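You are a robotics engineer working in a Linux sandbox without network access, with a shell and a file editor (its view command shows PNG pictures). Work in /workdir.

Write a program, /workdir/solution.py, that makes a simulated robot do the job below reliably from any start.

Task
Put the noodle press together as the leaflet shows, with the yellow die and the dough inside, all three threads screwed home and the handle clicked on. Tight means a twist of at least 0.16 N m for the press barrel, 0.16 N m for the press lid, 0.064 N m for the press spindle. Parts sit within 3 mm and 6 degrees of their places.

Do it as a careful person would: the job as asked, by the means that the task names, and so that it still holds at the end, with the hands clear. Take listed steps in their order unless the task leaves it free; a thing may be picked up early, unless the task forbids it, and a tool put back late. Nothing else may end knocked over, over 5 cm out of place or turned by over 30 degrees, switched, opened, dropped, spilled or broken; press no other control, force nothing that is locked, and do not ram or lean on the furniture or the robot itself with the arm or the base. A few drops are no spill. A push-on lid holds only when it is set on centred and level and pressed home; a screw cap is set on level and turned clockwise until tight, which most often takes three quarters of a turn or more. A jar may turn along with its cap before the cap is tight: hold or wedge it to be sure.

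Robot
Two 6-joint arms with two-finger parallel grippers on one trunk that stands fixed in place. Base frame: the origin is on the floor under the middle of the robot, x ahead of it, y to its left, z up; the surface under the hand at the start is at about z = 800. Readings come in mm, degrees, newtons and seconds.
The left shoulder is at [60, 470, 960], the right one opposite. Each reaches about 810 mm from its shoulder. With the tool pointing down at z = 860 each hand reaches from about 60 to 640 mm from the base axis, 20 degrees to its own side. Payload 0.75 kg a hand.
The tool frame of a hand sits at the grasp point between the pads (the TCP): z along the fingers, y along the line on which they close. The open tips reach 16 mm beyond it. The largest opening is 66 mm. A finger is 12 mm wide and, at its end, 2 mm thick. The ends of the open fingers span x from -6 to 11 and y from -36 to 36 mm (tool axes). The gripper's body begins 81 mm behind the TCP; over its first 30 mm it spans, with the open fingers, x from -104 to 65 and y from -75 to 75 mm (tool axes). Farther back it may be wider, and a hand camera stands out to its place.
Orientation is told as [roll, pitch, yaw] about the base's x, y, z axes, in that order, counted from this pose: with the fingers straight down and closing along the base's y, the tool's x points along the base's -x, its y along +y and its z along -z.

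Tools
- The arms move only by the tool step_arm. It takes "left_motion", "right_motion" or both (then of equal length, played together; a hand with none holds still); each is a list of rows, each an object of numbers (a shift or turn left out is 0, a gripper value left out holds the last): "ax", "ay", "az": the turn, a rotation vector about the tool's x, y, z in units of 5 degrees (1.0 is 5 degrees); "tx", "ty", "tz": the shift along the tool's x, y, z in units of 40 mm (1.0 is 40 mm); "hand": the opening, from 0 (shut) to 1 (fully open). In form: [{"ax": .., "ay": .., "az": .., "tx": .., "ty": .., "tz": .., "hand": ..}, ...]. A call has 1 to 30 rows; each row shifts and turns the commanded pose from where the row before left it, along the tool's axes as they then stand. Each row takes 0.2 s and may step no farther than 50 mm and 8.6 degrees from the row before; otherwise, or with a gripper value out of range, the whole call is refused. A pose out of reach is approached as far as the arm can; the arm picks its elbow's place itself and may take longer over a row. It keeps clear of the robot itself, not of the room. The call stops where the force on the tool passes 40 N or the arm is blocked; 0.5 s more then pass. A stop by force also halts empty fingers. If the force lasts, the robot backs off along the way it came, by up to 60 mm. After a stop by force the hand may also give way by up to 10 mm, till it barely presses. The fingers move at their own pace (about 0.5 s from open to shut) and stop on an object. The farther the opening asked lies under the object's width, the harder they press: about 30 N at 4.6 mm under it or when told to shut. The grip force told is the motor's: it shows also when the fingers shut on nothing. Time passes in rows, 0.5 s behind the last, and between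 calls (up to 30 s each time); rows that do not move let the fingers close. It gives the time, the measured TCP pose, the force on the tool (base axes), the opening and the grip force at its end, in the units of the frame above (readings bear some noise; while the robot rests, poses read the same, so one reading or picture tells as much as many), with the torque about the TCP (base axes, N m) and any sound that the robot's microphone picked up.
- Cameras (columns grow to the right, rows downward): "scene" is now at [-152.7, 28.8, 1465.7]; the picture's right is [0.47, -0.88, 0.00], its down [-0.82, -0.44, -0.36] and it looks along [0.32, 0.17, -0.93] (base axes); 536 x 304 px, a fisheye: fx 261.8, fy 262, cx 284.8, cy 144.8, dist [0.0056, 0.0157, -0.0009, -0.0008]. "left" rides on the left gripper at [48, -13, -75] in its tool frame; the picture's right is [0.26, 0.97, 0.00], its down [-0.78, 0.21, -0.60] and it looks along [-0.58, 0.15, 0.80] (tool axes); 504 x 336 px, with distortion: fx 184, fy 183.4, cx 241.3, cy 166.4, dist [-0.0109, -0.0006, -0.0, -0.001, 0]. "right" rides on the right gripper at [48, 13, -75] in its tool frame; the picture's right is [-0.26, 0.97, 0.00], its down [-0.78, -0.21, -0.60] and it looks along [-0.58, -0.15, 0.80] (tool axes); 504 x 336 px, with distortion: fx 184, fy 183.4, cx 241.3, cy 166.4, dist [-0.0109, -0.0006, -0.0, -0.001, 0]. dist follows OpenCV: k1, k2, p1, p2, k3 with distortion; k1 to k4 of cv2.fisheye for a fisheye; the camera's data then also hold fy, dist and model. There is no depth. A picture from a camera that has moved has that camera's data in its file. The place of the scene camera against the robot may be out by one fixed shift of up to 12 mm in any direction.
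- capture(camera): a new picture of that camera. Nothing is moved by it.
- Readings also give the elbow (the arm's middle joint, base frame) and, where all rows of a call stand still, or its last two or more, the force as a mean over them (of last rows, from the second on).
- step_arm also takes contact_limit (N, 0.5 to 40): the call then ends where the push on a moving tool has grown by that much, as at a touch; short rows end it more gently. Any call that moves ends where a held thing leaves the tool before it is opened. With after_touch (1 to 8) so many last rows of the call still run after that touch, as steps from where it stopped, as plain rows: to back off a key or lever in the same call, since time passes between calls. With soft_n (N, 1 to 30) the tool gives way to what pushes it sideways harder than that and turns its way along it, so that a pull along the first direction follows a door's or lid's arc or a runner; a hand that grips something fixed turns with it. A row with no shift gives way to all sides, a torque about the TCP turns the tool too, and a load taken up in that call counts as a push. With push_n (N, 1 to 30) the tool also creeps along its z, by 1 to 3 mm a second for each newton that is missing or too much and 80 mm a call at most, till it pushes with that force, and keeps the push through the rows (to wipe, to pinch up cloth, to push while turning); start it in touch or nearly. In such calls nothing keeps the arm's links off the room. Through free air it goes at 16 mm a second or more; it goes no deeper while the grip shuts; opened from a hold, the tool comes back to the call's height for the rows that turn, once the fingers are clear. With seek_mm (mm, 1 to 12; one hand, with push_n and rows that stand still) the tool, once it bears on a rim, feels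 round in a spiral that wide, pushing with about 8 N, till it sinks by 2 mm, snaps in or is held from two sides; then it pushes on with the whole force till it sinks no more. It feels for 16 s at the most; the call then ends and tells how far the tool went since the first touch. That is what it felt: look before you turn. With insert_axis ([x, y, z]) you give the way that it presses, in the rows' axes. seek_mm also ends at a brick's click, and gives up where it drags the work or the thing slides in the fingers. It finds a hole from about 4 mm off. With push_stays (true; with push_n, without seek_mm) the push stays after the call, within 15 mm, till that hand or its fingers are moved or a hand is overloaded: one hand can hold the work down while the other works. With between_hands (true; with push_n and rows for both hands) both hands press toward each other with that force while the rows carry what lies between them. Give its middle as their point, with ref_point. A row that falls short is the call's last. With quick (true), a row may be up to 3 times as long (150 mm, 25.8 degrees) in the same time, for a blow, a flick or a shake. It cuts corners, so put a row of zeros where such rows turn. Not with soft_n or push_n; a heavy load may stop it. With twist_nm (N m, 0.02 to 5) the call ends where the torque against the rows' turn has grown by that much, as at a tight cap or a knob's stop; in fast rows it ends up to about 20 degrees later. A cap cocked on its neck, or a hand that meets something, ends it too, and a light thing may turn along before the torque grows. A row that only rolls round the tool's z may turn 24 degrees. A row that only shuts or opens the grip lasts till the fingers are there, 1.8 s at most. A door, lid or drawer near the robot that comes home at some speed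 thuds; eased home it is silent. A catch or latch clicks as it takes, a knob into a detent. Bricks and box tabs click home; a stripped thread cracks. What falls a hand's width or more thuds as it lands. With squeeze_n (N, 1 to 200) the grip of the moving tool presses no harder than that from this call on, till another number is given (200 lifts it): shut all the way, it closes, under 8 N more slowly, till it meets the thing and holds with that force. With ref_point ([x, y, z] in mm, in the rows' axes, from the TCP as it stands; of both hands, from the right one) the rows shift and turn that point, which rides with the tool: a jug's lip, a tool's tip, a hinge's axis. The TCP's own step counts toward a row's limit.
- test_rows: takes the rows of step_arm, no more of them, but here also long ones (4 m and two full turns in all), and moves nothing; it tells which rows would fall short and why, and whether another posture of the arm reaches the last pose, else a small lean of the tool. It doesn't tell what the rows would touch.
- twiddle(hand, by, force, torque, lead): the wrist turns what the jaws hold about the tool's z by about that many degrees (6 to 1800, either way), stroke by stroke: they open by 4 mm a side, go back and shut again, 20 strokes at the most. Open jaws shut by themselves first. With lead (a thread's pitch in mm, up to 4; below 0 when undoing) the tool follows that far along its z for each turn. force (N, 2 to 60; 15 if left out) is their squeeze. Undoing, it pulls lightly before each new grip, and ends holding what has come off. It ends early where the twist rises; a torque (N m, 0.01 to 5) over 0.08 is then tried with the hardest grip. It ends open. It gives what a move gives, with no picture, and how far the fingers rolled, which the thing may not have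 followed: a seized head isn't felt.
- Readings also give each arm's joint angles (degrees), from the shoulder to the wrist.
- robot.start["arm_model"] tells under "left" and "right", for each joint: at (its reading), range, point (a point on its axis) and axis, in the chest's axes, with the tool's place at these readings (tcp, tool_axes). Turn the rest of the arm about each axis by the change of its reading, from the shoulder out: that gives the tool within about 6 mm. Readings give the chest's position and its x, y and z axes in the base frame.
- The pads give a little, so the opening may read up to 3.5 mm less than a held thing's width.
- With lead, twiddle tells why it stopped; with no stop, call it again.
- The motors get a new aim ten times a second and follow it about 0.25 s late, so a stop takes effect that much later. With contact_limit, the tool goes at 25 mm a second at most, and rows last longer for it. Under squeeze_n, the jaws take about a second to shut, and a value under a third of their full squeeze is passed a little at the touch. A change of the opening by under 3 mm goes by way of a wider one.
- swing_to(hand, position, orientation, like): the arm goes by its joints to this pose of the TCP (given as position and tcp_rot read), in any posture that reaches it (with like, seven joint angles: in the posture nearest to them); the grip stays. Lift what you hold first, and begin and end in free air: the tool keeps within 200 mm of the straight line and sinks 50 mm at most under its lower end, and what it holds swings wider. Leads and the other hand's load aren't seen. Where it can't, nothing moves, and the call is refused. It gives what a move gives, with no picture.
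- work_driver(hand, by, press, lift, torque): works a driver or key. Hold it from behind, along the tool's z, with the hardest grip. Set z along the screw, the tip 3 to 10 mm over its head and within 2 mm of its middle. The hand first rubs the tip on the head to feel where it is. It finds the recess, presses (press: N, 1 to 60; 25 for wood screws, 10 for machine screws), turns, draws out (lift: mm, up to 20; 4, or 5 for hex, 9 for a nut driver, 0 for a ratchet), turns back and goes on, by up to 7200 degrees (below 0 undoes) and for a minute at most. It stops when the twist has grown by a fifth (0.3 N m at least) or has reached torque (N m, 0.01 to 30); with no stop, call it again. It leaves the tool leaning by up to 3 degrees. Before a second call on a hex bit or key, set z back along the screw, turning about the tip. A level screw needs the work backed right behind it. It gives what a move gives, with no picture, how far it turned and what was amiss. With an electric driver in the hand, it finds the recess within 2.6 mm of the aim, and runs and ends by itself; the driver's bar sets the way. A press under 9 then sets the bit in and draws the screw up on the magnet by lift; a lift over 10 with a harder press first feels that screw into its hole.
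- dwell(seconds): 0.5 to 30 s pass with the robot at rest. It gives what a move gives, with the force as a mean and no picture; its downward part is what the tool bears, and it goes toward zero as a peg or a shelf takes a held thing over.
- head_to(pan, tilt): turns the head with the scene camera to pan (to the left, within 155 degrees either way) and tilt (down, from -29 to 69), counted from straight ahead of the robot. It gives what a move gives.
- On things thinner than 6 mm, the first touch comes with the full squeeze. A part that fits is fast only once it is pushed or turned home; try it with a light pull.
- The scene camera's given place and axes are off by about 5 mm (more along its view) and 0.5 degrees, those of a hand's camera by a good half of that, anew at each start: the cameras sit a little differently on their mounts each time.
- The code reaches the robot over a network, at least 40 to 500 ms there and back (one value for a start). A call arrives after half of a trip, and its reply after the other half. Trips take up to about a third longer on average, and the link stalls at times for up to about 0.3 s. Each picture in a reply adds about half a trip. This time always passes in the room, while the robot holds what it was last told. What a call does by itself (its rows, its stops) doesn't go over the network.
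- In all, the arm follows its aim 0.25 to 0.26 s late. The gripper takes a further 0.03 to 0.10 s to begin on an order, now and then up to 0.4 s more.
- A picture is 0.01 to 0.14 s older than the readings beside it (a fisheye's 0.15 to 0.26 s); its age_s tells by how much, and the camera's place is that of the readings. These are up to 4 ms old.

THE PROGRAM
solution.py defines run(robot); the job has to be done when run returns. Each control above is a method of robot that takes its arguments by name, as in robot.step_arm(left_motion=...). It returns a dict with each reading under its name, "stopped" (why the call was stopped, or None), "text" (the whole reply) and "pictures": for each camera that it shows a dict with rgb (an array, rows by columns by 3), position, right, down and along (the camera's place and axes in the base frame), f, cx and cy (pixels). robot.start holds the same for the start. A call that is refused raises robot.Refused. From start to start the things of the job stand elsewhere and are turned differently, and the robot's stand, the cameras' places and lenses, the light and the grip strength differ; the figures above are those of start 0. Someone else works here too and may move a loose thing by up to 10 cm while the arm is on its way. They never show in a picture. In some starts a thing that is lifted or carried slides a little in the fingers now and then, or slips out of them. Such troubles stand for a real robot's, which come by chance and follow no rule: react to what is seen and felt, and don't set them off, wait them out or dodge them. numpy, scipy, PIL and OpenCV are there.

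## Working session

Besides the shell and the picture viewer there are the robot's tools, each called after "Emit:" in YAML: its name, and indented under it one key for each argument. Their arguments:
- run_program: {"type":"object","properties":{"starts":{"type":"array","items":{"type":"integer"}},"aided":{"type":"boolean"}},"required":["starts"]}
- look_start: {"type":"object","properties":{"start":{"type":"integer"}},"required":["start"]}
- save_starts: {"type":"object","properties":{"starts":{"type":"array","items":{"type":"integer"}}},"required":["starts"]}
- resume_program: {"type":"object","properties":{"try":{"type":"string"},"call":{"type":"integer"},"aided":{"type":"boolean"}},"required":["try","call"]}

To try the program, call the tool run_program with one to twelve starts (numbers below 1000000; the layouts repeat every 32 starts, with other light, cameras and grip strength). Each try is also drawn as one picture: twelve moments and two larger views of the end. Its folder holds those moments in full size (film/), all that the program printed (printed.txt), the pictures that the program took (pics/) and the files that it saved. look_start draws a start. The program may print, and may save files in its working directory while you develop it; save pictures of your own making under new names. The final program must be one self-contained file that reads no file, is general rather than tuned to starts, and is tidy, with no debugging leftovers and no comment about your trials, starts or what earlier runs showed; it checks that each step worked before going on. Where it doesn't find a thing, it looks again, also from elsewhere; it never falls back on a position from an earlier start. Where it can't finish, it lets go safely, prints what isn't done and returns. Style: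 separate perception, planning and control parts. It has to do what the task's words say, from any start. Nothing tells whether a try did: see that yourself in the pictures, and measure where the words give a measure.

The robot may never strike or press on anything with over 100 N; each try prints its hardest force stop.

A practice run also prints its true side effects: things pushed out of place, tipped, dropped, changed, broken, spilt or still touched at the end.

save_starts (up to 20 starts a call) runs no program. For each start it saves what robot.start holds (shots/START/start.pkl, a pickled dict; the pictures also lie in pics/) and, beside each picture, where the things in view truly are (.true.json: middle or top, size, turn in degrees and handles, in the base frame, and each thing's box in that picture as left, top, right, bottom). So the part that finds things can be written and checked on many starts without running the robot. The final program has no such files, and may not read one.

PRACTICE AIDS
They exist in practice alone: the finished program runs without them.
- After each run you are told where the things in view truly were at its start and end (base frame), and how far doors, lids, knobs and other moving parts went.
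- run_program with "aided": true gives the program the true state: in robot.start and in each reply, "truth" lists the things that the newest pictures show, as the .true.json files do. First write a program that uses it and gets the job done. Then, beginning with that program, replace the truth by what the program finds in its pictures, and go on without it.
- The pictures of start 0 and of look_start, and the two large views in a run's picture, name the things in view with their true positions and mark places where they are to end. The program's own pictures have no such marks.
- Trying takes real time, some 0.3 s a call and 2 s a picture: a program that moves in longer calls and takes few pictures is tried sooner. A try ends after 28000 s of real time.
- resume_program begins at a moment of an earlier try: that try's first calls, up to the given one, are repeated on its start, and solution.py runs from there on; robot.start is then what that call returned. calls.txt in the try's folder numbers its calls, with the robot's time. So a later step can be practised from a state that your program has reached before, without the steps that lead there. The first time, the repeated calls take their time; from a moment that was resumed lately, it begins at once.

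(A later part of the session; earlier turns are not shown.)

```bash
cd /workdir; for r in runs/03[1-9]_start*; do echo "$(basename $r) $(grep -h 'find_on_press die' $r/log.txt | tail -1 | cut -c19-100) | $(grep -h 'find_on_press dough' $r/log.txt | tail -1 | sed 's/.*T\[/T[/' | cut -c1-40)"; done | grep -v "^[^ ]*  |" | cut -c1-150; sed -n 1,140p src/b_models.py
```

```text
031_start12 s0.99 sh0.92 [-0.4  0.1 74.3] t3.9 T[441 116 884] t0 y60 z76  | T[362  88 917] t0 y13 z92 
031_start14 s0.99 sh1.00 [-0.4  0.1 75.3] t0.1 T[408 113 884] t0 y156 z76  | T[403 114 917] t0 y57 z92 
031_start19 s0.98 sh0.75 [ 0.2 -0.5 75.6] t2.8 T[403  94 884] t0 y0 z76  | T[399  96 917] t0 y159 z92 
031_start20 s0.97 sh0.70 [ 0.3  0.8 75.4] t1.0 T[395  99 884] t0 y143 z76  | T[395  97 917] t0 y-33 z92 
031_start23 s0.99 sh1.00 [ 0.1 -0.2 75.8] t0.9 T[392  87 884] t0 y-129 z76  | T[384  90 917] t0 y-123 z92 
031_start24 s0.98 sh0.84 [-0.4 -0.4 74.9] t0.5 T[346  92 884] t0 y36 z76  | T[345  91 917] t0 y-45 z92 
031_start25 s0.99 sh0.75 [ 0.1  0.3 75.1] t2.1 T[402 113 884] t0 y45 z76  | T[393 112 917] t0 y-17 z92 
031_start27 s0.98 sh0.76 [ 0.3 -0.4 75.7] t1.8 T[318 168 884] t0 y-177 z76  | T[318 169 917] t0 y123 z92 
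031_start29 s0.96 sh0.70 [-0.7 -0.1 75.6] t1.3 T[443  94 884] t0 y-45 z76  | T[415 123 917] t0 y-48 z92 
031_start30 s0.98 sh0.85 [-0.5  0.3 75.6] t1.1 T[451  26 884] t0 y164 z76  | T[429 116 917] t0 y-28 z92 
031_start31 s0.99 sh0.88 [-0.2 -0.2 74.9] t1.2 T[353  92 884] t0 y-70 z76  | T[351  96 917] t0 y71 z92 
031_start5 s0.97 sh0.70 [-0.1  0.2 75.6] t1.3 T[425 194 884] t0 y-117 z76  | T[419 191 917] t0 y171 z92 
032_start64 s0.98 sh0.75 [-0.   0.1 75.1] t2.8 T[346 167 884] t0 y-83 z76  | T[342 166 917] t180 y68 z92 
032_start65 s0.96 sh0.92 [ 0.8  0.7 75.7] t0.9 T[454 198 884] t0 y-129 z76  | T[446 195 917] t0 y-154 z92 
032_start66 s0.98 sh0.71 [-0.1 -0.4 75.3] t0.8 T[386 121 884] t0 y-112 z76  | T[381 118 917] t0 y-70 z92 
032_start67 s0.99 sh0.85 [ 0.1 -0.4 75.1] t1.0 T[344 161 884] t0 y92 z76  | T[342 159 917] t180 y-15 z92 
032_start68 s0.99 sh0.92 [-0.5 -0.2 74.7] t2.6 T[414 124 884] t0 y-13 z76  | T[358 133 917] t0 y66 z92 
032_start70 s0.97 sh1.00 [-0.3  0.5 75.8] t0.9 T[407 185 884] t0 y64 z76  | T[404 185 917] t0 y36 z92 
032_start72 s0.99 sh0.76 [ 0.1 -0.1 75.8] t2.5 T[339  65 884] t0 y-40 z76  | T[339  63 917] t0 y9 z92 
032_start73 s0.99 sh0.78 [ 0.7  0.1 75.4] t1.7 T[335 119 884] t0 y102 z76  | 
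032_start74 s0.98 sh0.89 [-0.6 -0.3 74.9] t2.9 T[354 114 884] t0 y-26 z76  | T[352 112 917] t0 y136 z92 
032_start75 s0.98 sh0.74 [-0.7 -0.4 76.2] t2.0 T[301  62 884] t0 y140 z76  | T[299  60 917] t0 y-56 z92 
032_start77 s0.98 sh0.80 [-0.5  0.3 75.7] t0.7 T[342 189 884] t0 y56 z76  | T[343 189 917] t0 y53 z92 
032_start79 s0.99 sh0.93 [-0.4 -0.  74.4] t4.6 T[367 118 884] t0 y-39 z76  | T[364 118 917] t0 y106 z92 
033_start100 s0.99 sh0.87 [-0.4  0.2 74.6] t3.9 T[421 117 884] t0 y-5 z76  | T[419 116 917] t0 y135 z92 
033_start102 s0.96 sh0.95 [-0.6 -0.2 74.9] t3.6 T[406 185 884] t0 y74 z76  | T[404 184 917] t0 y32 z92 
033_start105 s0.98 sh0.95 [-0.6 -0.5 74.6] t0.6 T[334 120 884] t0 y98 z76  | T[332 119 917] t0 y-19 z92 
033_start111 s0.99 sh0.91 [-0.6  0.3 74. ] t4.3 T[368 118 884] t0 y-41 z76  | T[365 117 917] t0 y122 z92 
033_start112 s0.98 sh0.79 [-0.5 -0.6 75.9] t0.3 T[360 156 884] t0 y-155 z76  | T[359 157 917] t0 y-49 z92 
033_start113 s0.99 sh0.76 [ 0.1 -0.1 75.3] t2.1 T[278  53 884] t0 y165 z76  | T[277  53 917] t0 y117 z92 
033_start114 s0.99 sh0.72 [-0.3 -0.6 75.1] t2.3 T[335  70 884] t0 y-103 z76  | T[333  67 917] t0 y-10 z92 
033_start117 s0.99 sh0.95 [-0.3 -0.1 74.4] t4.0 T[312 109 884] t0 y-32 z76  | T[309 108 917] t0 y-178 z92 
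033_start118 s0.98 sh0.76 [ 0.4 -0.4 75.3] t0.7 T[340  56 884] t0 y38 z76  | T[339  54 917] t0 y-87 z92 
033_start122 s0.98 sh0.93 [-0.4  0.1 74. ] t4.5 T[335 120 884] t0 y117 z76  | T[333 122 917] t0 y-154 z92 
033_start125 s0.96 sh0.70 [ 0.1 -0.3 75.2] t0.6 T[420 111 884] t0 y-54 z76  | T[417 112 917] t0 y178 z92 
033_start128 s0.98 sh1.00 [-1.  -0.2 74.9] t0.8 T[345 167 884] t0 y-94 z76  | T[346 167 917] t180 y-97 z92 
034_start129 s0.97 sh0.89 [-0.5 -0.3 75.7] t1.8 T[455 198 884] t0 y-157 z76  | T[455 196 917] t0 y-132 z92 
034_start131 s0.98 sh1.00 [ 0.7  0.  75.1] t1.1 T[344 162 884] t0 y66 z76  | T[340 160 917] t0 y-57 z92 
034_start132 s0.99 sh0.90 [-0.5 -0.1 74.3] t3.4 T[377 134 884] t0 y-18 z76  | T[376 134 917] t0 y69 z92 
034_start133 s0.98 sh0.70 [-0.  -0.5 75.8] t0.7 T[426 193 884] t0 y-97 z76  | T[424 195 917] t0 y178 z92 
034_start135 s0.97 sh0.87 [ 0.2  0.2 75.2] t1.9 T[400 102 884] t0 y134 z76  | T[402 102 917] t0 y172 z92 
034_start136 s0.99 sh0.81 [-0.1 -0.5 75.2] t2.2 T[339  65 884] t0 y-36 z76  | T[337  63 917] t0 y0 z92 
034_start137 s0.99 sh0.76 [ 0.7  0.3 75.5] t2.5 T[336 119 884] t0 y100 z76  | T[332 119 917] t0 y-16 z92 
034_start138 s0.99 sh0.85 [-0.3 -0.4 74.7] t2.7 T[353 114 884] t0 y-97 z76  | T[351 115 917] t0 y138 z92 
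034_start139 s0.99 sh0.76 [-0.6 -0.4 76.2] t1.4 T[301  62 884] t0 y135 z76  | T[299  62 917] t0 y-71 z92 
034_start140 s0.98 sh0.91 [-0.5 -0.  74.3] t4.5 T[443 115 884] t0 y65 z76  | T[383 100 917] t0 y24 z92 
034_start142 s0.98 sh0.89 [ 0.4 -0.1 74.6] t4.1 T[412 113 884] t0 y123 z76  | T[412 110 917] t0 y-16 z92 
034_start144 s0.98 sh0.81 [-0.3  0.3 75.7] t0.1 T[361 156 884] t0 y-155 z76  | T[361 157 917] t0 y-47 z92 
035_start145 s0.93 sh0.61 [-0.6 -0.9 75. ] t2.4 T[358  49 884] t0 y-177 z76  | T[294  56 917] t0 y-176 z92 
035_start146 s0.90 sh0.64 [-0.2 -0.6 75.3] t2.2 T[335  70 884] t0 y113 z76  | T[334  69 917] t0 y-21 z92 
035_start147 s0.99 sh0.84 [-0.5 -0.8 74.9] t2.8 T[391 103 884] t0 y128 z76  | T[390 105 917] t0 y-96 z92 
035_start148 s0.96 sh0.70 [ 0.3  0.4 74.9] t1.5 T[414  94 884] t0 y120 z76  | T[412  94 917] t0 y-77 z92 
035_start150 s0.98 sh0.82 [-0.4  0.1 74.9] t2.0 T[340  57 884] t0 y-50 z76  | T[315  86 917] t0 y-177 z92 
035_start152 s0.99 sh0.76 [ 0.7 -0.1 76. ] t1.0 T[435 119 884] t0 y78 z76  | T[374 122 917] t0 y-71 z92 
036_start153 s0.99 sh0.84 [ 0.3  0.2 75. ] t1.5 T[400 113 884] t0 y45 z76  | T[400 111 917] t0 y-13 z92 
036_start154 s0.98 sh0.75 [ 0.3  0.3 75.3] t1.6 T[335 120 884] t0 y124 z76  | T[332 120 917] t0 y-158 z92 
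036_start155 s0.97 sh0.98 [-0.3 -0.2 75.1] t3.7 T[318 169 884] t0 y-165 z76  | T[318 167 917] t0 y20 z92 
036_start156 s0.97 sh0.70 [ 0.1  0.1 75.2] t0.7 T[328  68 884] t0 y94 z76  | T[330  66 917] t0 y67 z92 
036_start157 s0.98 sh0.70 [ 0.3  0.6 75.1] t0.9 T[425 113 884] t0 y-41 z76  | T[423 111 917] t0 y32 z92 
036_start158 s0.99 sh0.89 [-0.3 -0.2 74.1] t3.2 T[403 102 884] t0 y-158 z76  | T[404 100 917] t0 y116 z92 
036_start159 s0.99 sh0.92 [-0.3 -0.2 73.9] t3.8 T[352  93 884] t0 y-81 z76  | T[354  93 917] t0 y41 z92 
036_start160 s0.97 sh0.75 [ 0.4 -0.1 76.1] t1.5 T[346 166 884] t0 y-84 z76  | T[345 169 917] t180 y32 z92 
036_start161 s0.97 sh0.95 [-0.1 -0.5 75.5] t2.6 T[454 198 884] t0 y-154 z76  | T[455 195 917] t0 y-130 z92 
036_start162 s0.98 sh0.72 [ 0.   0.  75.4] t0.9 T[321 112 884] t0 y-136 z76  | T[320 113 917] t0 y-148 z92 
036_start163 s0.98 sh0.90 [-0.3  0.2 75.3] t3.7 T[343 161 884] t0 y86 z76  | T[342 161 917] t0 y-53 z92 
036_start168 s0.98 sh0.89 [-0.3 -0.1 74.7] t3.8 T[339  66 884] t0 y-81 z76  | T[337  64 917] t0 y5 z92 
037_start164 s0.99 sh0.76 [-0.2  0.4 75.5] t2.1 T[359 122 884] t0 y-4 z76  | T[357 122 917] t0 y67 z92 
037_start165 s0.97 sh0.70 [ 0.2 -0.6 75.4] t1.3 T[422 195 884] t0 y-113 z76  | T[424 195 917] t0 y-178 z92 
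037_start166 s0.94 sh0.93 [-1.1 -1.4 77.4] t1.8 T[405 186 890] t180 y118 z82  | T[407 183 923] t0 y64 z98 
037_start167 s0.98 sh0.87 [ 0.3  0.  75.5] t3.2 T[400 102 884] t0 y106 z76  | T[398 102 917] t0 y-163 z92 
037_start169 s0.98 sh0.76 [ 0.8 -0.  75.3] t2.0 T[335 119 884] t0 y90 z76  | T[333 120 917] t0 y-10 z92 
037_start170 s0.99 sh0.93 [-0.5 -0.2 74.4] t3.8 T[353 114 884] t0 y-58 z76  | T[352 113 917] t0 y138 z92 
037_start171 s0.98 sh0.75 [ 0.1  0.1 76.5] t1.1 T[301  62 884] t0 y145 z76  | T[300  60 917] t0 y-63 z92 
037_start172 s0.98 sh0.95 [-0.3 -0.2 74.7] t4.4 T[443 114 884] t0 y71 z76  | T[359  89 917] t0 y-34 z92 
037_start173 s0.84 sh0.63 [-0.6  0.6 75.5] t1.1 T[342 189 884] t0 y27 z76  | T[341 188 917] t0 y39 z92 
037_start174 s0.99 sh0.79 [-0.5  0.1 74.8] t3.2 T[406 114 884] t0 y126 z76  | T[405 112 917] t0 y-1 z92 
037_start175 s0.98 sh0.90 [-0.1 -0.4 74. ] t4.0 T[367 118 884] t0 y-40 z76  | T[366 117 917] t0 y94 z92 
037_start190 s0.98 sh0.88 [-0.6 -0.  75.1] t2.0 T[428 108 884] t0 y-172 z76  | T[429 108 917] t0 y-46 z92 


# ======================================================================================
# Models of the things and of the robot
# ======================================================================================

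COUNTER = 800.0
BOARD = 10.0        # the thickness of the boards
DOWN = pose(rotation=np.diag([-1.0, 1.0, -1.0]))
PINCH = shift(1, 0, 11)     # where the fingertips bear, in the tool's frame
SIDEWAYS = pose(rotation=np.array([Y, Z, X]).T)
LEG = [(-72, 0), (72, 0), (72, 8), (30, 62), (-30, 62), (-72, 8)]


@dataclass(frozen=True, eq=False)
class Grip:
    """A way to hold a part: the tool's pose in the part's frame, and the width between the fingers."""
    tool: np.ndarray
    width: float
    cost: float


def grips(height, width, leans, rise=0.0, frame=np.eye(4), cost=0.0):
    """Grips across the axis at a height, the tool leaning from the axis.

    A leaning grip sits higher by rise, and its tips reach past the axis so that the part cannot squirt out.
    """
    past = min(width / 9, (width - 22) / 4)
    return [Grip(frame @ shift(np.sign(lean) * past * ramp(abs(lean), 0, 45), 0, height + rise * ramp(abs(lean), 0, 45))
                 @ turn(Y, -lean) @ DOWN @ inv(PINCH), width, cost + abs(lean) / 90 + 0.4 * (lean < 0)) for lean in leans]


def under_grips(height, width):
    """Grips across the axis at a height, for a part that stands on its head."""
    return grips(0, width, (0, 15, 30, -15), rise=1.5, frame=shift(z=height) @ turn(X, 180), cost=1)


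@dataclass(frozen=True, eq=False)
class Part:
    """A thing on the counter. It stands on z = 0; a part of the press has its axis along z, the way it goes in."""
    name: str
    solids: list
    sure: float             # the score from which a fit to the pictures is believed
    tilts: tuple = (0,)     # at which it may come to rest
    turns: float = 0.0      # the range of turns about its axis that look different
    grips: list = ()        # the first is the plain one from above

    @cached_property
    def skin(self):
        return np.vstack([solid.skin(max(7, solid.ball[1] / 8)) for solid in self.solids])

    @cached_property
    def height(self):
        return self.skin[:, 2].max()

    @cached_property
    def squat(self):
        """Whether it is too flat to rest safely on its side."""
        return self.height < 1.2 * max(solid.radius for solid in self.solids)

    def middle(self, where):
        return apply(where, Z * self.height / 2)

    def upended(self, where):
        return where @ shift(z=self.height) @ turn(X, 180)

    def overturned(self, where):
        """The pose turned over about the widest piece, which has much the same outline."""
        return where @ about(max(self.solids, key=lambda solid: solid.ball[1]).ball[0], rot(X * 180))

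    def lowest(self, where):
        return apply(where, self.skin)[:, 2].min()

    def resting(self, tilted, bearing=0.0):
        """The pose in which it rests on z = 0 with its middle over the origin."""
        where = turn(Z, bearing) @ turn(X, tilted) @ shift(z=-self.height / 2)
        return shift(z=-self.lowest(where)) @ where

    @cached_property
    def postures(self):
        """Resting poses, close enough together to find any other from."""
        radius = np.linalg.norm(self.skin - Z * self.height / 2, axis=1).max()
        found = []
        for angle in self.tilts:
            span = 360 if angle % 180 else self.turns
            count = np.radians(span) * radius / 9 * (1 if self.turns else np.sin(np.radians(angle)))
            bearings = np.linspace(-span / 2, span / 2, max(1, round(count)), endpoint=False)
            found += [self.resting(angle, bearing) for bearing in bearings]
        return found


LEANS = (0, 15, 30, 40, 50, 60, -15, -30, -45)
STEEP = (75, 90, -60, -90)
BACKWARDS = (110, 125, 140, -115, -135)

STAND = Part("stand", [Solid("red", 62, 70, polygon=rounded_rectangle(85, 40, 12)),
                       Solid("red", 69.6, 83.6, polygon=LEG, frame=SIDEWAYS, ribs=True),
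                       Solid("red", -83.6, -69.6, polygon=LEG, frame=SIDEWAYS, ribs=True),
                       Solid("steel", 70, 82, 21.7, bore=16.1)],
             0.55, turns=180, grips=grips(79.5, 43.4, (0, 15, 30), rise=3))
PLATE_RIM = STAND.solids[0].edges(np.zeros(3), 25)[0]
DIE = Part("die", [Solid("yellow", 0, 6.8, 15.2), Solid("yellow", 6.8, 15.5, 22, fillet=0.2)],
           0.55, (0, 24, 90, 156, 180), grips=grips(14.5, 44, LEANS) + grips(12, 44, STEEP + BACKWARDS) + under_grips(6.5, 44))
BARREL = Part("barrel", [Solid("steel", 0, 89, 25.5, bore=22.6), Solid("steel", 89, 100.3, 25.5, bore=22.6)],
              0.5, (0, 12, 90), grips=grips(78, 51.2, LEANS[:6] + STEEP, rise=-14) + grips(36, 51.2, BACKWARDS)
              + grips(78, 51.2, LEANS[6:], rise=-14, cost=2))       # with these the camera looks into the bore
DOUGH = Part("dough", [Solid("beige", 0, 49.3, 20.4, fillet=2.7)],
             0.45, (0, 22, 48, 70, 90), grips=grips(43, 41, LEANS + STEEP, rise=-4))
PISTON = Part("piston", [Solid("black", 0, 10.7, 22.3, fillet=0.2), Solid("black", 10.7, 23, 11.3, fillet=0.5)],
              0.4, (0, 21, 90, 138, 180),
              grips=grips(20, 22, LEANS, rise=2.5) + grips(7, 44, STEEP + BACKWARDS + (45, -45), cost=1) + under_grips(2, 44))
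LID = Part("lid", [Solid("red", 0, 17.3, 29.1), Solid("red", 17.3, 31.6, 12.6, bore=6.7), Solid("red", 0, 1, 25.6)],
           0.45, (0, 15, 90, 140, 180),
           grips=grips(27.5, 26, LEANS, rise=3) + grips(10, 59.2, STEEP + BACKWARDS + (45, -45), cost=1) + under_grips(5, 59.2))
SPINDLE = Part("spindle", [Solid("steel", 0, 63, 5.8), Solid("steel", 63, 78.5, 12.5), Solid("steel", 78.5, 92, 4.9)],
               0.36, (0, 84), grips=grips(69, 26, (0, 15, 30, -7, -50, 45, 60) + STEEP + BACKWARDS, rise=1.5)
               + grips(69, 26, (-15, -30, -40), rise=1.5, cost=3))     # with these the collar hides the foot from the camera
HANDLE = Part("handle", [Solid("black", 0, 31.6, 11.8, fillet=0.5),
                         Solid("brown", -56.5, 56.5, 7.8, frame=shift(z=24) @ SIDEWAYS, fillet=3.5)],
              0.38, (0, 90, 180), turns=180,
              grips=grips(20, 24, LEANS + BACKWARDS, rise=2) + [
                  grip for roll, flip in product((-35, 35, -90, 90, -145, 145, 180), (0, 180))
                  for grip in grips(2, 16, (0, 30), frame=shift(26, 0, 24) @ turn(X, roll) @ turn(Z, flip), cost=1.5)])
PARTS = (DIE, LID, HANDLE, BARREL, DOUGH, PISTON, SPINDLE)      # the plainest to see first

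LEAFLET = Part("leaflet", [Solid("white", -210, 210, polygon=face, frame=turn(Z, -90) @ SIDEWAYS, ribs=True)
                           for face in (rectangle(-96, 96, 0, 1), [(-96, 0), (-95, 0), (39, 265), (38, 265)])],
               0.4, turns=30)
HOLDER = Part("holder", [Solid("white", 0, 30, 12, bore=6)], 0.3)


@dataclass(frozen=True)
class Thread:
    """How a part is screwed on."""
    pitch: float
    binding: float          # the twist (N m) at which running it down ends
    tight: float            # the twist to which it is then tightened
    wrench: Grip            # the grip for that
```

```bash
cd /workdir; dev/s 037_start166 '> carry_out die' '> carry_out barrel' 90
```

```text
> carry_out die t=106.6
dragging now 1.50 stay 
@22 examine die r60 s0.96 [457.1 541.5 816.3] t1 T[462 538 818] t0 y148 z10
direct 0.93 left w44 lean0 tool-tilt0 hd41
@23 refine pick n1 s0.98 sh1.00 d[0.6 0 0.4 0.5 -1.8 -0] 
refine pick n3 s0.97 sh1.00 d[0.2 0.2 -0.3 1 -0.9 -0.1] 
approach True [-1 0.6 0.4 -0.1 0 -0.1] 
@24 refit_held die s0.00 sh0.77 d[-2.2 -0.2 -1.8 -0.1 2.1 0] [454.4 540 868.8] t2 T[524 485 818] t158 y-70 z-1
dragging now 1.50 stay 
> set_on die t=172.5
PRINT 175.9 die: the arm was stopped on its way
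> carry_out die t=179.7
dragging now 1.50 stay 
@26 examine die r60 s0.90 [518.9 489.8 813.4] t16 T[524 486 816] t158 y-70 z-2
@28 examine die r60 s0.90 [519.9 489.5 817.4] t162 T[524 486 816] t158 y-70 z-2
direct inf none
relay inf none
@37 find die s0.69 [517.6 491.7 810.4] t23 T[524 486 816] t158 y-70 z-2
__init__ edge 284
@39 examine die r60 s0.90 [518.4 490.2 811.4] t21 T[524 486 816] t158 y-70 z-2
direct 11.41 left w44 lean40 tool-tilt19 hd5
relay 11.94 left w44 lean40 tool-tilt19 hd5
@40 refine pick n1 s0.90 sh0.83 d[-1.4 -1 0 -0.3 0.2 0] 
refine pick n3 s0.90 sh0.84 d[0 0 0 0.1 0.1 0] 
approach True [0.7 -0.4 0.6 0 0 -0] 
@41 refit_held die s0.67 sh0.87 d[-0.5 -0.5 2 0.3 -3.5 0.2] [515.9 487 864.1] t18 T[523 484 866] t156 y-72 z48 
dragging now 1.50 stay 
> set_on die t=293.5
@42 refit_held die s0.74 sh0.88 d[-0.4 -0.1 0 -0.2 0.5 0] [410.7 188.5 907.6] t2 T[411 185 911] t174 y119 z100 
find_press s0.87 sh0.48 d[0.4 0.6 0 0.2 0.3 0.1]
sight rel[0.3 6.4 99.9] t1.5 
@43 refit_held die s0.76 sh0.88 d[0.6 0.1 -0.7 0.1 0.4 -0] [405.1 189 896.5] t1 T[406 186 900] t175 y119 z90 
find_press s0.84 sh0.48 d[-0.2 0.1 0.2 0 0.2 0.1]
sight rel[-1.2 0.9 88.6] t1.1
lowest_level 76 
lower 80 (to 70) miss[-0.9 1.4] touch[399.3 187.6 891.6] 
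@44 refit_held die s0.67 sh0.77 d[-0.1 0.2 -1.3 0.1 2.6 -0.1] [404.4 188.8 886.1] t3 T[406 186 891] t176 y118 z82 
find_press s0.85 sh0.44 d[0.1 0 0 0 0.1 -0]
sight rel[-1.3 0.2 78.3] t2.6
@45 find_press s0.89 sh0.46 d[-0.1 0.1 -0.3 0 0.1 -0.1]
find_on_press die s0.94 sh0.93 [-1.1 -1.4 77.4] t1.8 T[405 186 890] t180 y118 z82 
> carry_out barrel t=319.4
```

```bash
cd /workdir; cat src/d_scene.py; cat dev/t6.py; python3 dev/sh.py 037_start166 39 40 41 45 z=60 raw 2>&1 | tail -3
```

```text
# ======================================================================================
# Perception: what stands where
# ======================================================================================

def tiles(xs, ys, step, level=COUNTER + BOARD / 2):
    """The middles of the squares that cover a stretch of the counter."""
    return [np.array([x, y, level]) for x in np.arange(*xs, step) + step / 2 for y in np.arange(*ys, step) + step / 2]


def find_large(view, part, centres, reach, screens=()):
    """The best fit of a large upright thing in a single view."""
    fits = [refine([view], part.solids, fit.pose, (15, 15, 5, 0.7, 0.7, 5), (6, 4, 3, 2, 1, 0.8), screens)
            for fit in distinct(part, search(view, part, centres, reach, screens), 3, 1)]
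    return max(fits, key=lambda fit: fit.score, default=Fit(np.eye(4)))


def levelled(part, where):
    """A pose made truly upright if it is nearly so."""
    return about(apply(where, Z * 0.8 * part.height), swing(where[:3, 2], Z)) @ where if tilt(where) < 5.5 else where


def settled(part, where):
    """A fitted pose made level, and upright for the parts whose ends look much alike."""
    return levelled(part, part.upended(where) if part in (BARREL, DOUGH) and tilt(where) > 110 else where)


def refit_held(view, part, tool, held, screens):
    """The fit of a part between the fingers, where it may have slid or swung; its pose is in the tool's frame."""
    solids, fits = placed(part.solids, inv(PINCH) @ held), []
    for slid in [np.eye(4)] + [shift(z=down) @ turn(Y, swung) for down in (0, 7) for swung in (0, -14, 14, -32, 32)][1:]:
        fits.append(refine([view], solids, tool @ PINCH @ slid, (2.5, 0.6, 2.5, 1.5, 4, 1.5), (3, 2, 1.5, 1, 0.8), screens))
        if fits[0].score > part.sure + 0.1:
            break
    best = max(fits, key=lambda fit: fit.merit * (1 if fit is fits[0] else 0.7))
    return Fit(inv(tool) @ best.pose @ inv(PINCH) @ held, best.score, best.share)


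def find_in_other_hand(view, part, guess):
    """The fit of a part that is held out by the other arm; the two arms may disagree by some centimetres."""
    fits = [refine([view], part.solids, guess @ shift(x, y), (12, 12, 12, 3, 3, 3), (6, 4, 3, 2, 1))
            for x, y in product(range(-24, 25, 12), repeat=2)]
    return max(fits, key=lambda fit: fit.score)


class Ground:
    """A map of the counter from the hands' views: where it is bare or plain, and where its front edge runs."""
    CELL = 4.0
    XS, YS = np.arange(132, 780, CELL), np.arange(-520, 760, CELL)

    def __init__(self, views, screens, stand):
        self.cells = np.stack(np.meshgrid(self.XS, self.YS, [COUNTER + 3], indexing="ij"), -1)[:, :, 0]
        lights, edges = [], []
        for view in views:
            light, uv = blur(view.rgb.max(2).astype(np.float32), 0.7), view.project(self.cells)
            hidden = (sample(view.covered(view.screens + screens), uv) > 0) | ((uv < 0) | (uv > view.size - 1)).any(-1)
            hidden |= (self.cells - view.eye) @ view.camera[:3, 2] < 20
            lights.append(np.ma.array(sample(light / np.percentile(light, 97), uv), mask=hidden))
            steep = np.linalg.norm(np.dstack(gradients(blur(view.lab, 0.7))), axis=2)
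            edges.append(np.ma.array(cv2.dilate(sample(steep, uv), np.ones((3, 3))), mask=hidden))
        lights = np.ma.stack(lights)
        middling = np.ma.median(lights, 0)
        known = np.float32(~np.ma.getmaskarray(middling))
        filled = np.where(known, middling.filled(0), (blur(middling.filled(0) * known, 4) + 1e-3) / (blur(known, 4) + 1e-3))
        self.bright = cv2.morphologyEx(np.uint8(filled > 0.5), cv2.MORPH_OPEN, np.ones((3, 3)))

        darkening = np.ma.log((lights[:, :-2] + 0.05) / (lights[:, 2:] + 0.05))[:, :, np.abs(self.YS - 100) < 400]
        ahead = self.XS[1:-1]
        darkening = np.ma.median(np.ma.hstack(darkening), 1).filled(0) * (BASE_FRONT + 10 < ahead) * (ahead < stand[0, 3] - 50)
        self.edge = ahead[darkening.argmax()] if darkening.max() > 0.15 else BASE_FRONT + 10
        self.bright[self.XS < self.edge + 8] = 0
        self.plain = np.ma.median(np.ma.stack(edges), 0).filled(np.inf) < 5

    def renew(self, later):
        """Takes over from a later map what has become plain."""
        self.bright[later.plain] = later.bright[later.plain]
        self.plain |= later.plain

    @cached_property
    def clutter(self):
        """Where other things may stand: at the back of the counter, and the higher the farther back."""
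        slope = [(285, 0), (285, 55), (365, 115), (900, 115), (900, 0)]
        return [Hull([(self.edge + x, y, COUNTER + z) for x, z in slope for y in (-1500, 1500)]),
                box(self.edge + 470, 1500, -1500, 1500, 0, COUNTER + 300)]

    @property
    def rooms(self):
        return self._extents(self.bright == 0) - self._extents(self.bright)

    def _extents(self, mask):
        """For each cell, how far the mask reaches round it."""
        return self.CELL * cv2.distanceTransform(np.pad(np.uint8(mask), 1), cv2.DIST_L2, 5)[1:-1, 1:-1]

    def level_spots(self, radius):
        """Places on the counter or on a board that are plain that far round."""
        ahead = self.cells[..., 0]
        spots = np.dstack([self.cells[..., :2], COUNTER + BOARD * self.bright])
        wanted = (self._extents(self.plain) > radius) & (ahead > max(self.edge + 35, BASE_FRONT + 60)) & (ahead < self.edge + 360)
        return spots[::3, ::3][wanted[::3, ::3]]

    def _at(self, image, points):
        return image[tuple(np.clip(np.round((points[..., k] - steps[0]) / self.CELL).astype(int), 0, len(steps) - 1)
                           for k, steps in enumerate((self.XS, self.YS)))]

    def room(self, points, overhang=0.0):
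        """How far the bare counter reaches round the points; below zero on a board or over the edge."""
        return np.minimum(self._at(self.rooms, points), points[..., 0] - self.edge + overhang)

    def over_board(self, part, where):
        return self._at(self.bright, apply(where, part.skin)).mean() > 0.6

    def way_up(self, part, where):
        """Of a pose and the overturned one, that which rests better on the floor."""
        level = COUNTER + BOARD * self.over_board(part, where)
        return min(where, part.overturned(where), key=lambda posture: abs(part.lowest(posture) - level))

    def floor(self, points, part, where):
        """The height of the floor under the points, judged by a part that rests on it or on a board."""
        on_board = self.over_board(part, where) and not 8 < tilt(where) < 70
        return part.lowest(where) + BOARD * self._at(self.bright, points) * (not on_board)


class Scene:
    """What is known of the things on the counter."""
    DOUBT = 0.04        # a thing seen from afar may score that much less

    def __init__(self, calibration):
        self.calibration = calibration
        self.places = {}        # loose things: their poses
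        self.fitted = {}        # parts on the press: their poses in the stand's frame
        self.fast = []          # those of them that are screwed home
        self.misses = []        # parts that a close look did not find, and where
        self.elusive = set()    # parts on which the fingers closed in vain
        self.ground = None

    @property
    def stand(self):
        return self.calibration.stand()

    def landmark(self):
        """The stand and what is fast on it, in the stand's frame."""
        return STAND.solids + [solid for part in self.fast for solid in placed(part.solids, self.fitted[part])]

    def others(self, *without):
        """The solids of all things but the landmark."""
        poses = {**self.places, **{part: self.stand @ where for part, where in self.fitted.items() if part not in self.fast}}
        return [solid for part, where in poses.items() if part not in without for solid in placed(part.solids, where)]

    def things(self, *without):
        return placed(self.landmark(), self.stand) + self.others(*without)

    def obstacles(self, *without):
        """What to keep clear of on the way: the things, what lies low on the counter, and what stands at its back."""
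        if self.ground is None:
            return self.things(*without) + [box(0, 1500, -1500, 1500, 0, COUNTER + 112)]
        return self.things(*without) + [box(0, 1500, -1500, 1500, 0, COUNTER + 28)] + self.ground.clutter

    def note_loss(self, part, where):
        """Notes where to look first for a part that left the hand at that pose: on the press, or on the counter below."""
        step, on_stand = STEP_OF[part], inv(self.stand) @ where
        if norm(part.middle(on_stand)[:2]) < (8 if step.inside else 30):
            self.fitted[part] = shift(z=step.rest) @ turn(Z, heading(on_stand[:3, 0]))
        else:
            self.places[part] = shift(z=COUNTER - part.lowest(where)) @ where

    def find_press(self, view, carried):
        """The fit of the landmark in a view; the search widens till it is found."""
        stand, landmark, screens, fits = self.stand, self.landmark(), self.others() + carried, []
        for guess in (lambda: stand, lambda: search_stand(view, STAND.solids, stand, 36),
                      lambda: find_large(view, STAND, [stand[:3, 3]], 120, carried).pose):
            where = guess()
            fits.append(refine([view], landmark, where @ turn(Z, 180 * (where[:3, 0] @ stand[:3, 0] < 0)), screens=screens))
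            if fits[-1].score > STAND.sure + 0.15:
                break
        return max(fits, key=lambda fit: fit.score)

    def track(self, part, view, where):
        """Where a part that is being screwed on stands now, or None."""
        screens = placed(self.landmark(), self.stand)
        fit = refine([view], part.solids, where, (4, 4, 3, 0.7, 0.7, 10), (5, 3, 2, 1.5, 1, 0.8), screens)
        return pose(levelled(part, fit.pose)[:3, 3], where) if fit.score > 0.3 else None

    def find_on_press(self, step, view, seat):
        """The fit of a part that was set on, in the stand's frame; seat is the stand's pose in that view."""
        part, spin = step.part, pose(rotation=self.fitted[step.part])
        screens = placed(self.landmark(), seat) + self.others(*self.fitted)
        levels = [step.home] if step.inside else np.linspace(step.home, step.rim, int((step.rim - step.home) / 7) + 2)
        fits = [refine([view], part.solids, seat @ shift(z=level) @ spin, (1.5, 1.5, 4, 3, 3, 10), (3, 2, 1.5, 1, 0.8), screens)
                for level in levels]
        best = max(fits, key=lambda fit: fit.score)
        return Fit(inv(seat) @ best.pose, best.score, best.share)

    def take_stock(self, parts, searched, views):
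        for part in parts:
            fit = self.find(part, searched, views)
            if fit.score > part.sure - self.DOUBT:
                self.places[part] = settled(part, fit.pose)

    def find(self, part, searched, views):
        """Looks for a part all over the counter: the searched views name places, and all views judge them."""
        screens, tried, best = self.things(part), [], Fit(np.eye(4))
        for view in searched:
            size = 180 if view.fisheye else 120
            centres = tiles((self.ground.edge - 10, self.ground.edge + 440), (-460, 660), size) + [apply(self.stand, 70 * Z)]
            centres = np.array(centres)[view.shows(np.array(centres)) | view.fisheye]
            fits = search(view, part, centres, size / 2, screens) if len(centres) else []
            first = len(tried)
            for fit in fits:
                middle = part.middle(fit.pose)
                if len(tried) >= first + (5 if view.fisheye else 3) or fit.score < 0.4 * fits[0].score:
                    break
                if self.missed(part, fit.pose) or any(norm(middle - other) < 40 for other in tried):
                    continue
                tried.append(middle)
                seeing = witnesses(part, fit.pose, views, screens)
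                if len(seeing) > 1:
                    fit = examine(part, seeing, np.r_[middle[:2], part.lowest(fit.pose)], 30, screens, slack=3)
                    if fit.score > best.score and self.possible(part, fit.pose) and not self.missed(part, fit.pose):
                        best = fit
                    if best.score > part.sure + 0.12:
                        return best
            if best.score > part.sure - self.DOUBT:
                break
        return best

    def missed(self, part, where):
        """Whether close looks have twice failed to find the part there."""
        return sum(other is part and norm((part.middle(where) - place)[:2]) < 30 for other, place in self.misses) > 1

    def possible(self, part, where):
        """Whether the part could be there: not sunk into the counter or into another thing, and not in the air."""
        middle, height = part.middle(where)[None], part.lowest(where) - COUNTER
        on_stand = (np.abs(apply(inv(self.stand), middle)[0, :2]) < [90, 48]).all()
        return -16 < height < (300 if on_stand else 38) and all(solid.distance(middle)[0] > 0 for solid in self.things(part))
from sh import *
def scene_of(run,i):
    d=sorted(glob.glob(f'/workdir/runs/{run}*'))[0]; S=shots(run); C=pickle.load(open(d+'/cal.pkl','rb'))
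    arms={h:Arm(h,C['start']) for h in('left','right')}; cal=Calibration(arms,C['mounts']); cal.state=C['state']; s=S[i]
    cal.set_stand(s['stand'],1,1); sc=Scene(cal); P={**PART,'leaflet':LEAFLET,'holder':HOLDER}
    sc.places={P[n]:w for n,w in s['places'].items()}; sc.fitted={P[n]:w for n,w in s['fitted'].items()}; sc.fast=[P[n] for n in s['fast']]
    g=sc.ground=Ground.__new__(Ground); g.__dict__.update(C['ground']); g.edge=max(g.edge,192); g.bright[g.XS<g.edge+8]=0; g.__dict__.pop('rooms',0)
    if hasattr(g,'plains'): g.plain=g.plains>0
    if not hasattr(g,'plain'):
        k=next(i for i,s in enumerate(S) if 'die' in s.get('places',{}))
        vs=[View(s['pic'],cal.camera(s['cam'],s['q']),placed(fingers(s['opening']),cal.tool(s['cam'],s['q']))) for s in S[:k] if 'q' in s]
        sc.ground=Ground(vs,placed(STAND.solids,S[k]['stand'])+placed(LEAFLET.solids,S[k]['places']['leaflet']),S[k]['stand'])
    return sc,Planner(sc,{h:Reach(h,cal) for h in arms}),S
def G(g): return 'none' if g is None else f"{g.side} w{g.grip.width} lean{tilt(g.grip.tool@DOWN):.0f} tool-tilt{tilt(g.tool@DOWN):.0f} hd{heading(g.tool[:3,2]):.0f}"
if __name__=='__main__':
    for r in('023_start12','023_start14','023_start17'):
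        sc,pl,S=scene_of(r,21)
        for h in(STAND,BARREL):
            t=time.process_time(); p=pl.dragging(h); print(r,sc.stand[:2,3],pl.site_cost(sc.stand[:3,3]),p and (G(p[0]),p[1],pl.site_cost(sc.stand[:3,3]+p[1])),time.process_time()-t)
    sc,pl,S=scene_of('023_start13',84); t=time.process_time(); c,g=pl.relay(HANDLE); print(c,G(g),time.process_time()-t)
    c,w=pl.putting_down(g.side,HANDLE,g.grip.tool,24,pl.rests(HANDLE)); print(c,w[:3,3],tilt(w),heading(w[:3,0])); sc.places[HANDLE]=w; c,g=pl.direct(STEPS[-1]); print(c,G(g))
```

View /workdir/dev/m.png

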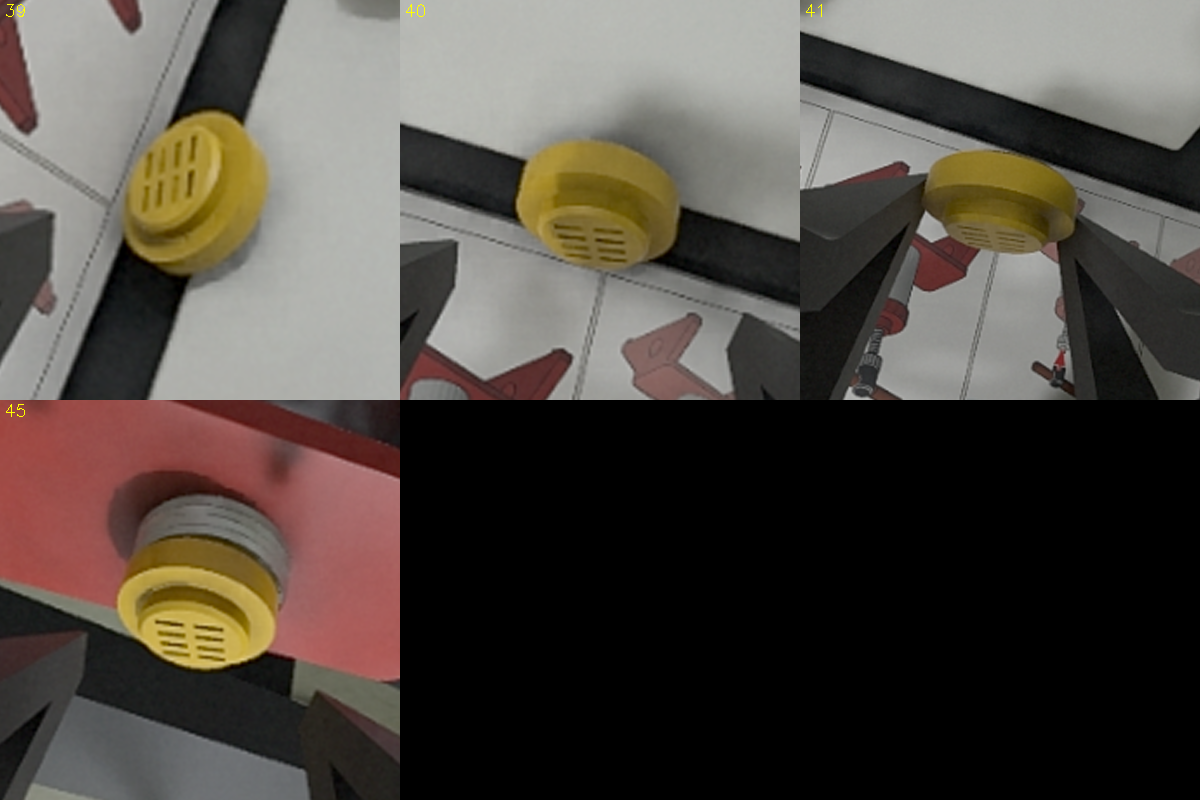

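```bash
cd /workdir; grep -n "^def \|^class \|    def " src/c_vision.py | head -70; sed -n '/^def thread_on_top/,/^def [a-su-z]/p' src/c_vision.py; sed -n '/^def examine/,/^def [a-df-z]/p' src/c_vision.py; sed -n '/^class View/,/^def /p' src/c_vision.py | head -70; cat dev/sh.py | head -40
```

```text
12:def blur(image, sigma):
16:def sample(image, uv):
23:def told_pose(picture):
29:class View:
32:    def __init__(self, picture, camera, screens=()):
43:    def eye(self):
46:    def move(self, camera):
51:    def project(self, points):
66:    def rays(self, uv):
76:    def on_level(self, uv, height):
80:    def shows(self, points, screens=()):
89:    def lab(self):
93:    def colours(self):
109:    def grain(self):
112:    def covered(self, solids):
123:def gradients(image):
127:def edge_directions(lab, faint):
134:def doubled(normals):
139:class Outline:
148:    def __len__(self):
152:    def weights(self):
157:def outline(view, solids, where, screens=(), pixels=3.0, whole=False):
177:def find_edges(view, uv, normals, sigma):
191:class Fit:
199:    def merit(self):
204:def agreement(view, solids, line, strict):
221:def refine(views, solids, guess, spread=(30, 30, 30, 8, 8, 8), sigmas=(4, 3, 2, 1.5, 1, 1, 0.8), screens=(), slack=0.0,
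259:def likelihood(where):
264:def search(view, part, centres, reach, screens=()):
270:    def shrunk(image):
274:    def small(uv):
304:def distinct(part, fits, count, per_place):
316:def examine(part, views, centre, reach, screens=(), slack=1.5, guesses=()):
318:    def fitted(where):
321:    def merit(fit):
331:def witnesses(part, where, views, screens, count=3):
345:def thread_on_top(view, barrel, screens):
365:def fit_mount(shots, nominal):
392:def search_stand(view, solids, guess, reach):
416:class Calibration:
428:    def __init__(self, arms, mounts):
433:    def errors(self, side, q, state=None):
437:    def tool(self, side, q, state=None):
440:    def mount(self, side, state=None):
443:    def camera(self, side, q, state=None):
446:    def joints(self, side, tool, like=None):
451:    def stand(self, state=None):
455:    def set_mount(self, side, step, information):
462:    def set_stand(self, where, spread, turned):
467:    def loosen_arm(self, side, share):
471:    def loosen_stand(self, spread, turned):
474:    def weighed(self, where, information):
479:    def observe(self, side, q, seen, information):
481:        def miss(state):
def thread_on_top(view, barrel, screens):
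    """Above zero if the barrel's upper end shows the rings of the thread and its lower end the lengthwise knurl."""
    fits = [refine([view], BARREL.solids, end @ shift(z=along), (5, 5, 5, 3, 3, 3), (4, 3, 2, 1, 0.8), screens)
            for end, along in product((barrel, BARREL.upended(barrel)), (0, -8, 8))]
    where = max(fits, key=lambda fit: fit.score).pose
    angles = np.arange(40) * np.pi / 20
    ring = np.column_stack([np.cos(angles), np.sin(angles)]) * BARREL.solids[0].radius
    vote = 0.0
    for sign, heights in ((1, range(87, 97)), (-1, range(4, 14))):
        points = apply(where, [(x, y, z) for x, y in ring for z in heights])
        outward = unit(np.repeat(ring, len(heights), 0)) @ where[:3, :2].T
        seen = view.shows(points, screens) & ((outward * unit(view.eye - points)).sum(1) > 0.5)
        if seen.sum() > 20:
            uv = view.project(points[seen])
            along = unit(view.project(points[seen] + 0.1 * where[:3, 2]) - uv)
            vote += sign * (sample(view.grain, uv) * doubled(along)).sum(1).mean()
    broadside = norm(np.cross(where[:3, 2], unit(BARREL.middle(where) - view.eye))) ** 2
    return vote * broadside * np.sign(where[:3, 2] @ barrel[:3, 2])


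def fit_mount(shots, nominal):
def examine(part, views, centre, reach, screens=(), slack=1.5, guesses=()):
    """The best fit of the part near a place, in any posture, as judged by all the views."""
    def fitted(where):
        return refine(views, part.solids, where, (10, 10, 10, 12, 12, 12), (5, 3, 2, 1.5, 1, 0.8), screens, slack, strict=True)

    def merit(fit):
        return fit.merit * likelihood(fit.pose)

    found = [fit.pose for view in views[-2:] for fit in distinct(part, search(view, part, [centre], reach, screens), 4, 3)]
    best = max(map(fitted, found + list(guesses)), key=merit, default=Fit(pose(centre)))
    if best.score and 180 in part.tilts:
        best = max(best, fitted(part.overturned(best.pose)), key=merit)
    return best


def witnesses(part, where, views, screens, count=3):
class View:
    """A picture, the best estimate of its camera's pose, and the things that stand in front of the scene."""

    def __init__(self, picture, camera, screens=()):
        self.rgb = picture["rgb"]
        self.size = np.array(self.rgb.shape[1::-1])
        self.focal = np.array([picture["f"], picture.get("fy", picture["f"])])
        self.centre = np.array([picture["cx"], picture["cy"]])
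        self.dist = np.array(picture["dist"], float)
        self.fisheye = picture["model"] == "fisheye"
        self.camera = camera
        self.screens = list(screens)

    @property
    def eye(self):
        return self.camera[:3, 3]

    def move(self, camera):
        """Corrects the camera's pose; what rides with the camera goes along."""
        self.screens = placed(self.screens, camera @ inv(self.camera))
        self.camera = camera

    def project(self, points):
        """Pixel positions of points in the base frame."""
        own = (np.asarray(points, float) - self.eye) @ self.camera[:3, :3]
        k = self.dist
        if self.fisheye:
            across = np.maximum(np.hypot(own[..., 0], own[..., 1]), 1e-9)
            angle = np.arctan2(across, own[..., 2])
            bent = angle * np.polyval([k[3], k[2], k[1], k[0], 1], angle ** 2)
            return own[..., :2] * (bent / across)[..., None] * self.focal + self.centre
        x, y = np.moveaxis(np.clip(own[..., :2] / np.maximum(own[..., 2:], 1.0), -3, 3), -1, 0)
        square = x * x + y * y
        gain = 1 + square * (k[0] + square * (k[1] + square * k[4]))
        return np.stack([x * gain + 2 * k[2] * x * y + k[3] * (square + 2 * x * x),
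                         y * gain + k[2] * (square + 2 * y * y) + 2 * k[3] * x * y], -1) * self.focal + self.centre

    def rays(self, uv):
        """Directions in the base frame along which the pixels look."""
        flat = (np.asarray(uv, float) - self.centre) / self.focal
        radius = np.maximum(np.linalg.norm(flat, axis=-1, keepdims=True), 1e-9)
        straight = radius
        for _ in range(4):
            straight = radius / (1 + self.dist[0] * straight ** 2 + self.dist[1] * straight ** 4)
        angle = straight if self.fisheye else np.arctan(straight)
        return np.concatenate([flat / radius * np.sin(angle), np.cos(angle)], -1) @ self.camera[:3, :3].T

    def on_level(self, uv, height):
        rays = self.rays(uv)
        return self.eye + rays * (height - self.eye[2]) / np.minimum(rays[..., 2:], -1e-3)

    def shows(self, points, screens=()):
        """Which of the points are in the picture and not hidden."""
        uv = self.project(points)
        seen = ((points - self.eye) @ self.camera[:3, 2] > 15) & ((uv > 3) & (uv < self.size - 4)).all(1)
        for solid in self.screens + list(screens):
            seen &= solid.entry(self.eye, points, 0.8, hollow=True) > 1
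        return seen

    @cached_property
    def lab(self):
        return blur(cv2.cvtColor(self.rgb.astype(np.float32) / 255, cv2.COLOR_RGB2Lab), 0.7)

    @cached_property
    def colours(self):
        """For each colour of the models, how well each pixel matches it. Most of a picture is grey."""
        red, green, blue = np.moveaxis(np.log(blur(self.rgb.astype(np.float32), 0.8) + 2), 2, 0)
        redness, warmth, light = red - green, (red + green) / 2 - blue, np.exp((red + green + blue) / 3)
        redness, warmth, light = redness - np.median(redness), warmth - np.median(warmth), light / np.percentile(light, 97)
        grey = ramp(np.hypot(redness, 0.8 * (warmth + 0.04)), 0.25, 0.1)
"""sh.py RUN i j k ... [raw] [z=half_mm]: shots with their fits -> dev/m.png"""
from lib import *
def unp(d):
    s=Solid.__new__(Solid); s.__dict__.update(d); return s
def shots(run): return pickle.load(open(sorted(glob.glob(f'/workdir/runs/{run}*'))[0]+'/shots.pkl','rb'))
def vw(s):
    if 'camera' not in s: return View(s['pic'],told_pose(s['pic']))
    return View(s['pic'],s['camera'],placed(fingers(s['opening']),s['tool']))
if __name__=='__main__':
    S=shots(sys.argv[1]); ims=[]; idx=[int(a) for a in sys.argv[2:] if a.lstrip('-').isdigit()]
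    zoom=[float(a[2:]) for a in sys.argv if a.startswith('z=')]
    for i in idx:
        s=S[i]; v=vw(s); sc=1.25 if len(idx)>1 else 2.4
        M=np.array([[sc,0,sc/2-.5],[0,sc,sc/2-.5]]); size=(int(v.size[0]*sc),int(v.size[1]*sc))
        if zoom and s['fits']:
            n,sol,w=s['fits'][-1 if 'first' not in sys.argv else 0]; sol=[unp(d) for d in sol]
            c=apply(v.camera@w,np.mean([x.ball[0] for x in sol],0)); uv=v.project(c); k=200/(zoom[0]*v.focal[0]/norm(c-v.eye))
            M=np.array([[k,0,200-k*uv[0]],[0,k,200-k*uv[1]]]); size=(400,400)
        im=cv2.warpAffine((255*(v.rgb/255.)**.7).astype(np.uint8),M,size,flags=cv2.INTER_CUBIC)
        if 'raw' not in sys.argv:
            for n,sol,w in s['fits']:
                l=outline(v,[unp(d) for d in sol],v.camera@w)
                for u,t in l.uv@M[:,:2].T+M[:,2]: cv2.circle(im,(int(u*16),int(t*16)),10,(0,255,255) if n=='press' else (0,255,0),-1,cv2.LINE_AA,4)
        cv2.putText(im,str(i),(4,16),0,.55,(255,255,0),1); ims.append(im)
    tile(ims,3 if zoom else 2 if len(ims)>1 else 1)
```

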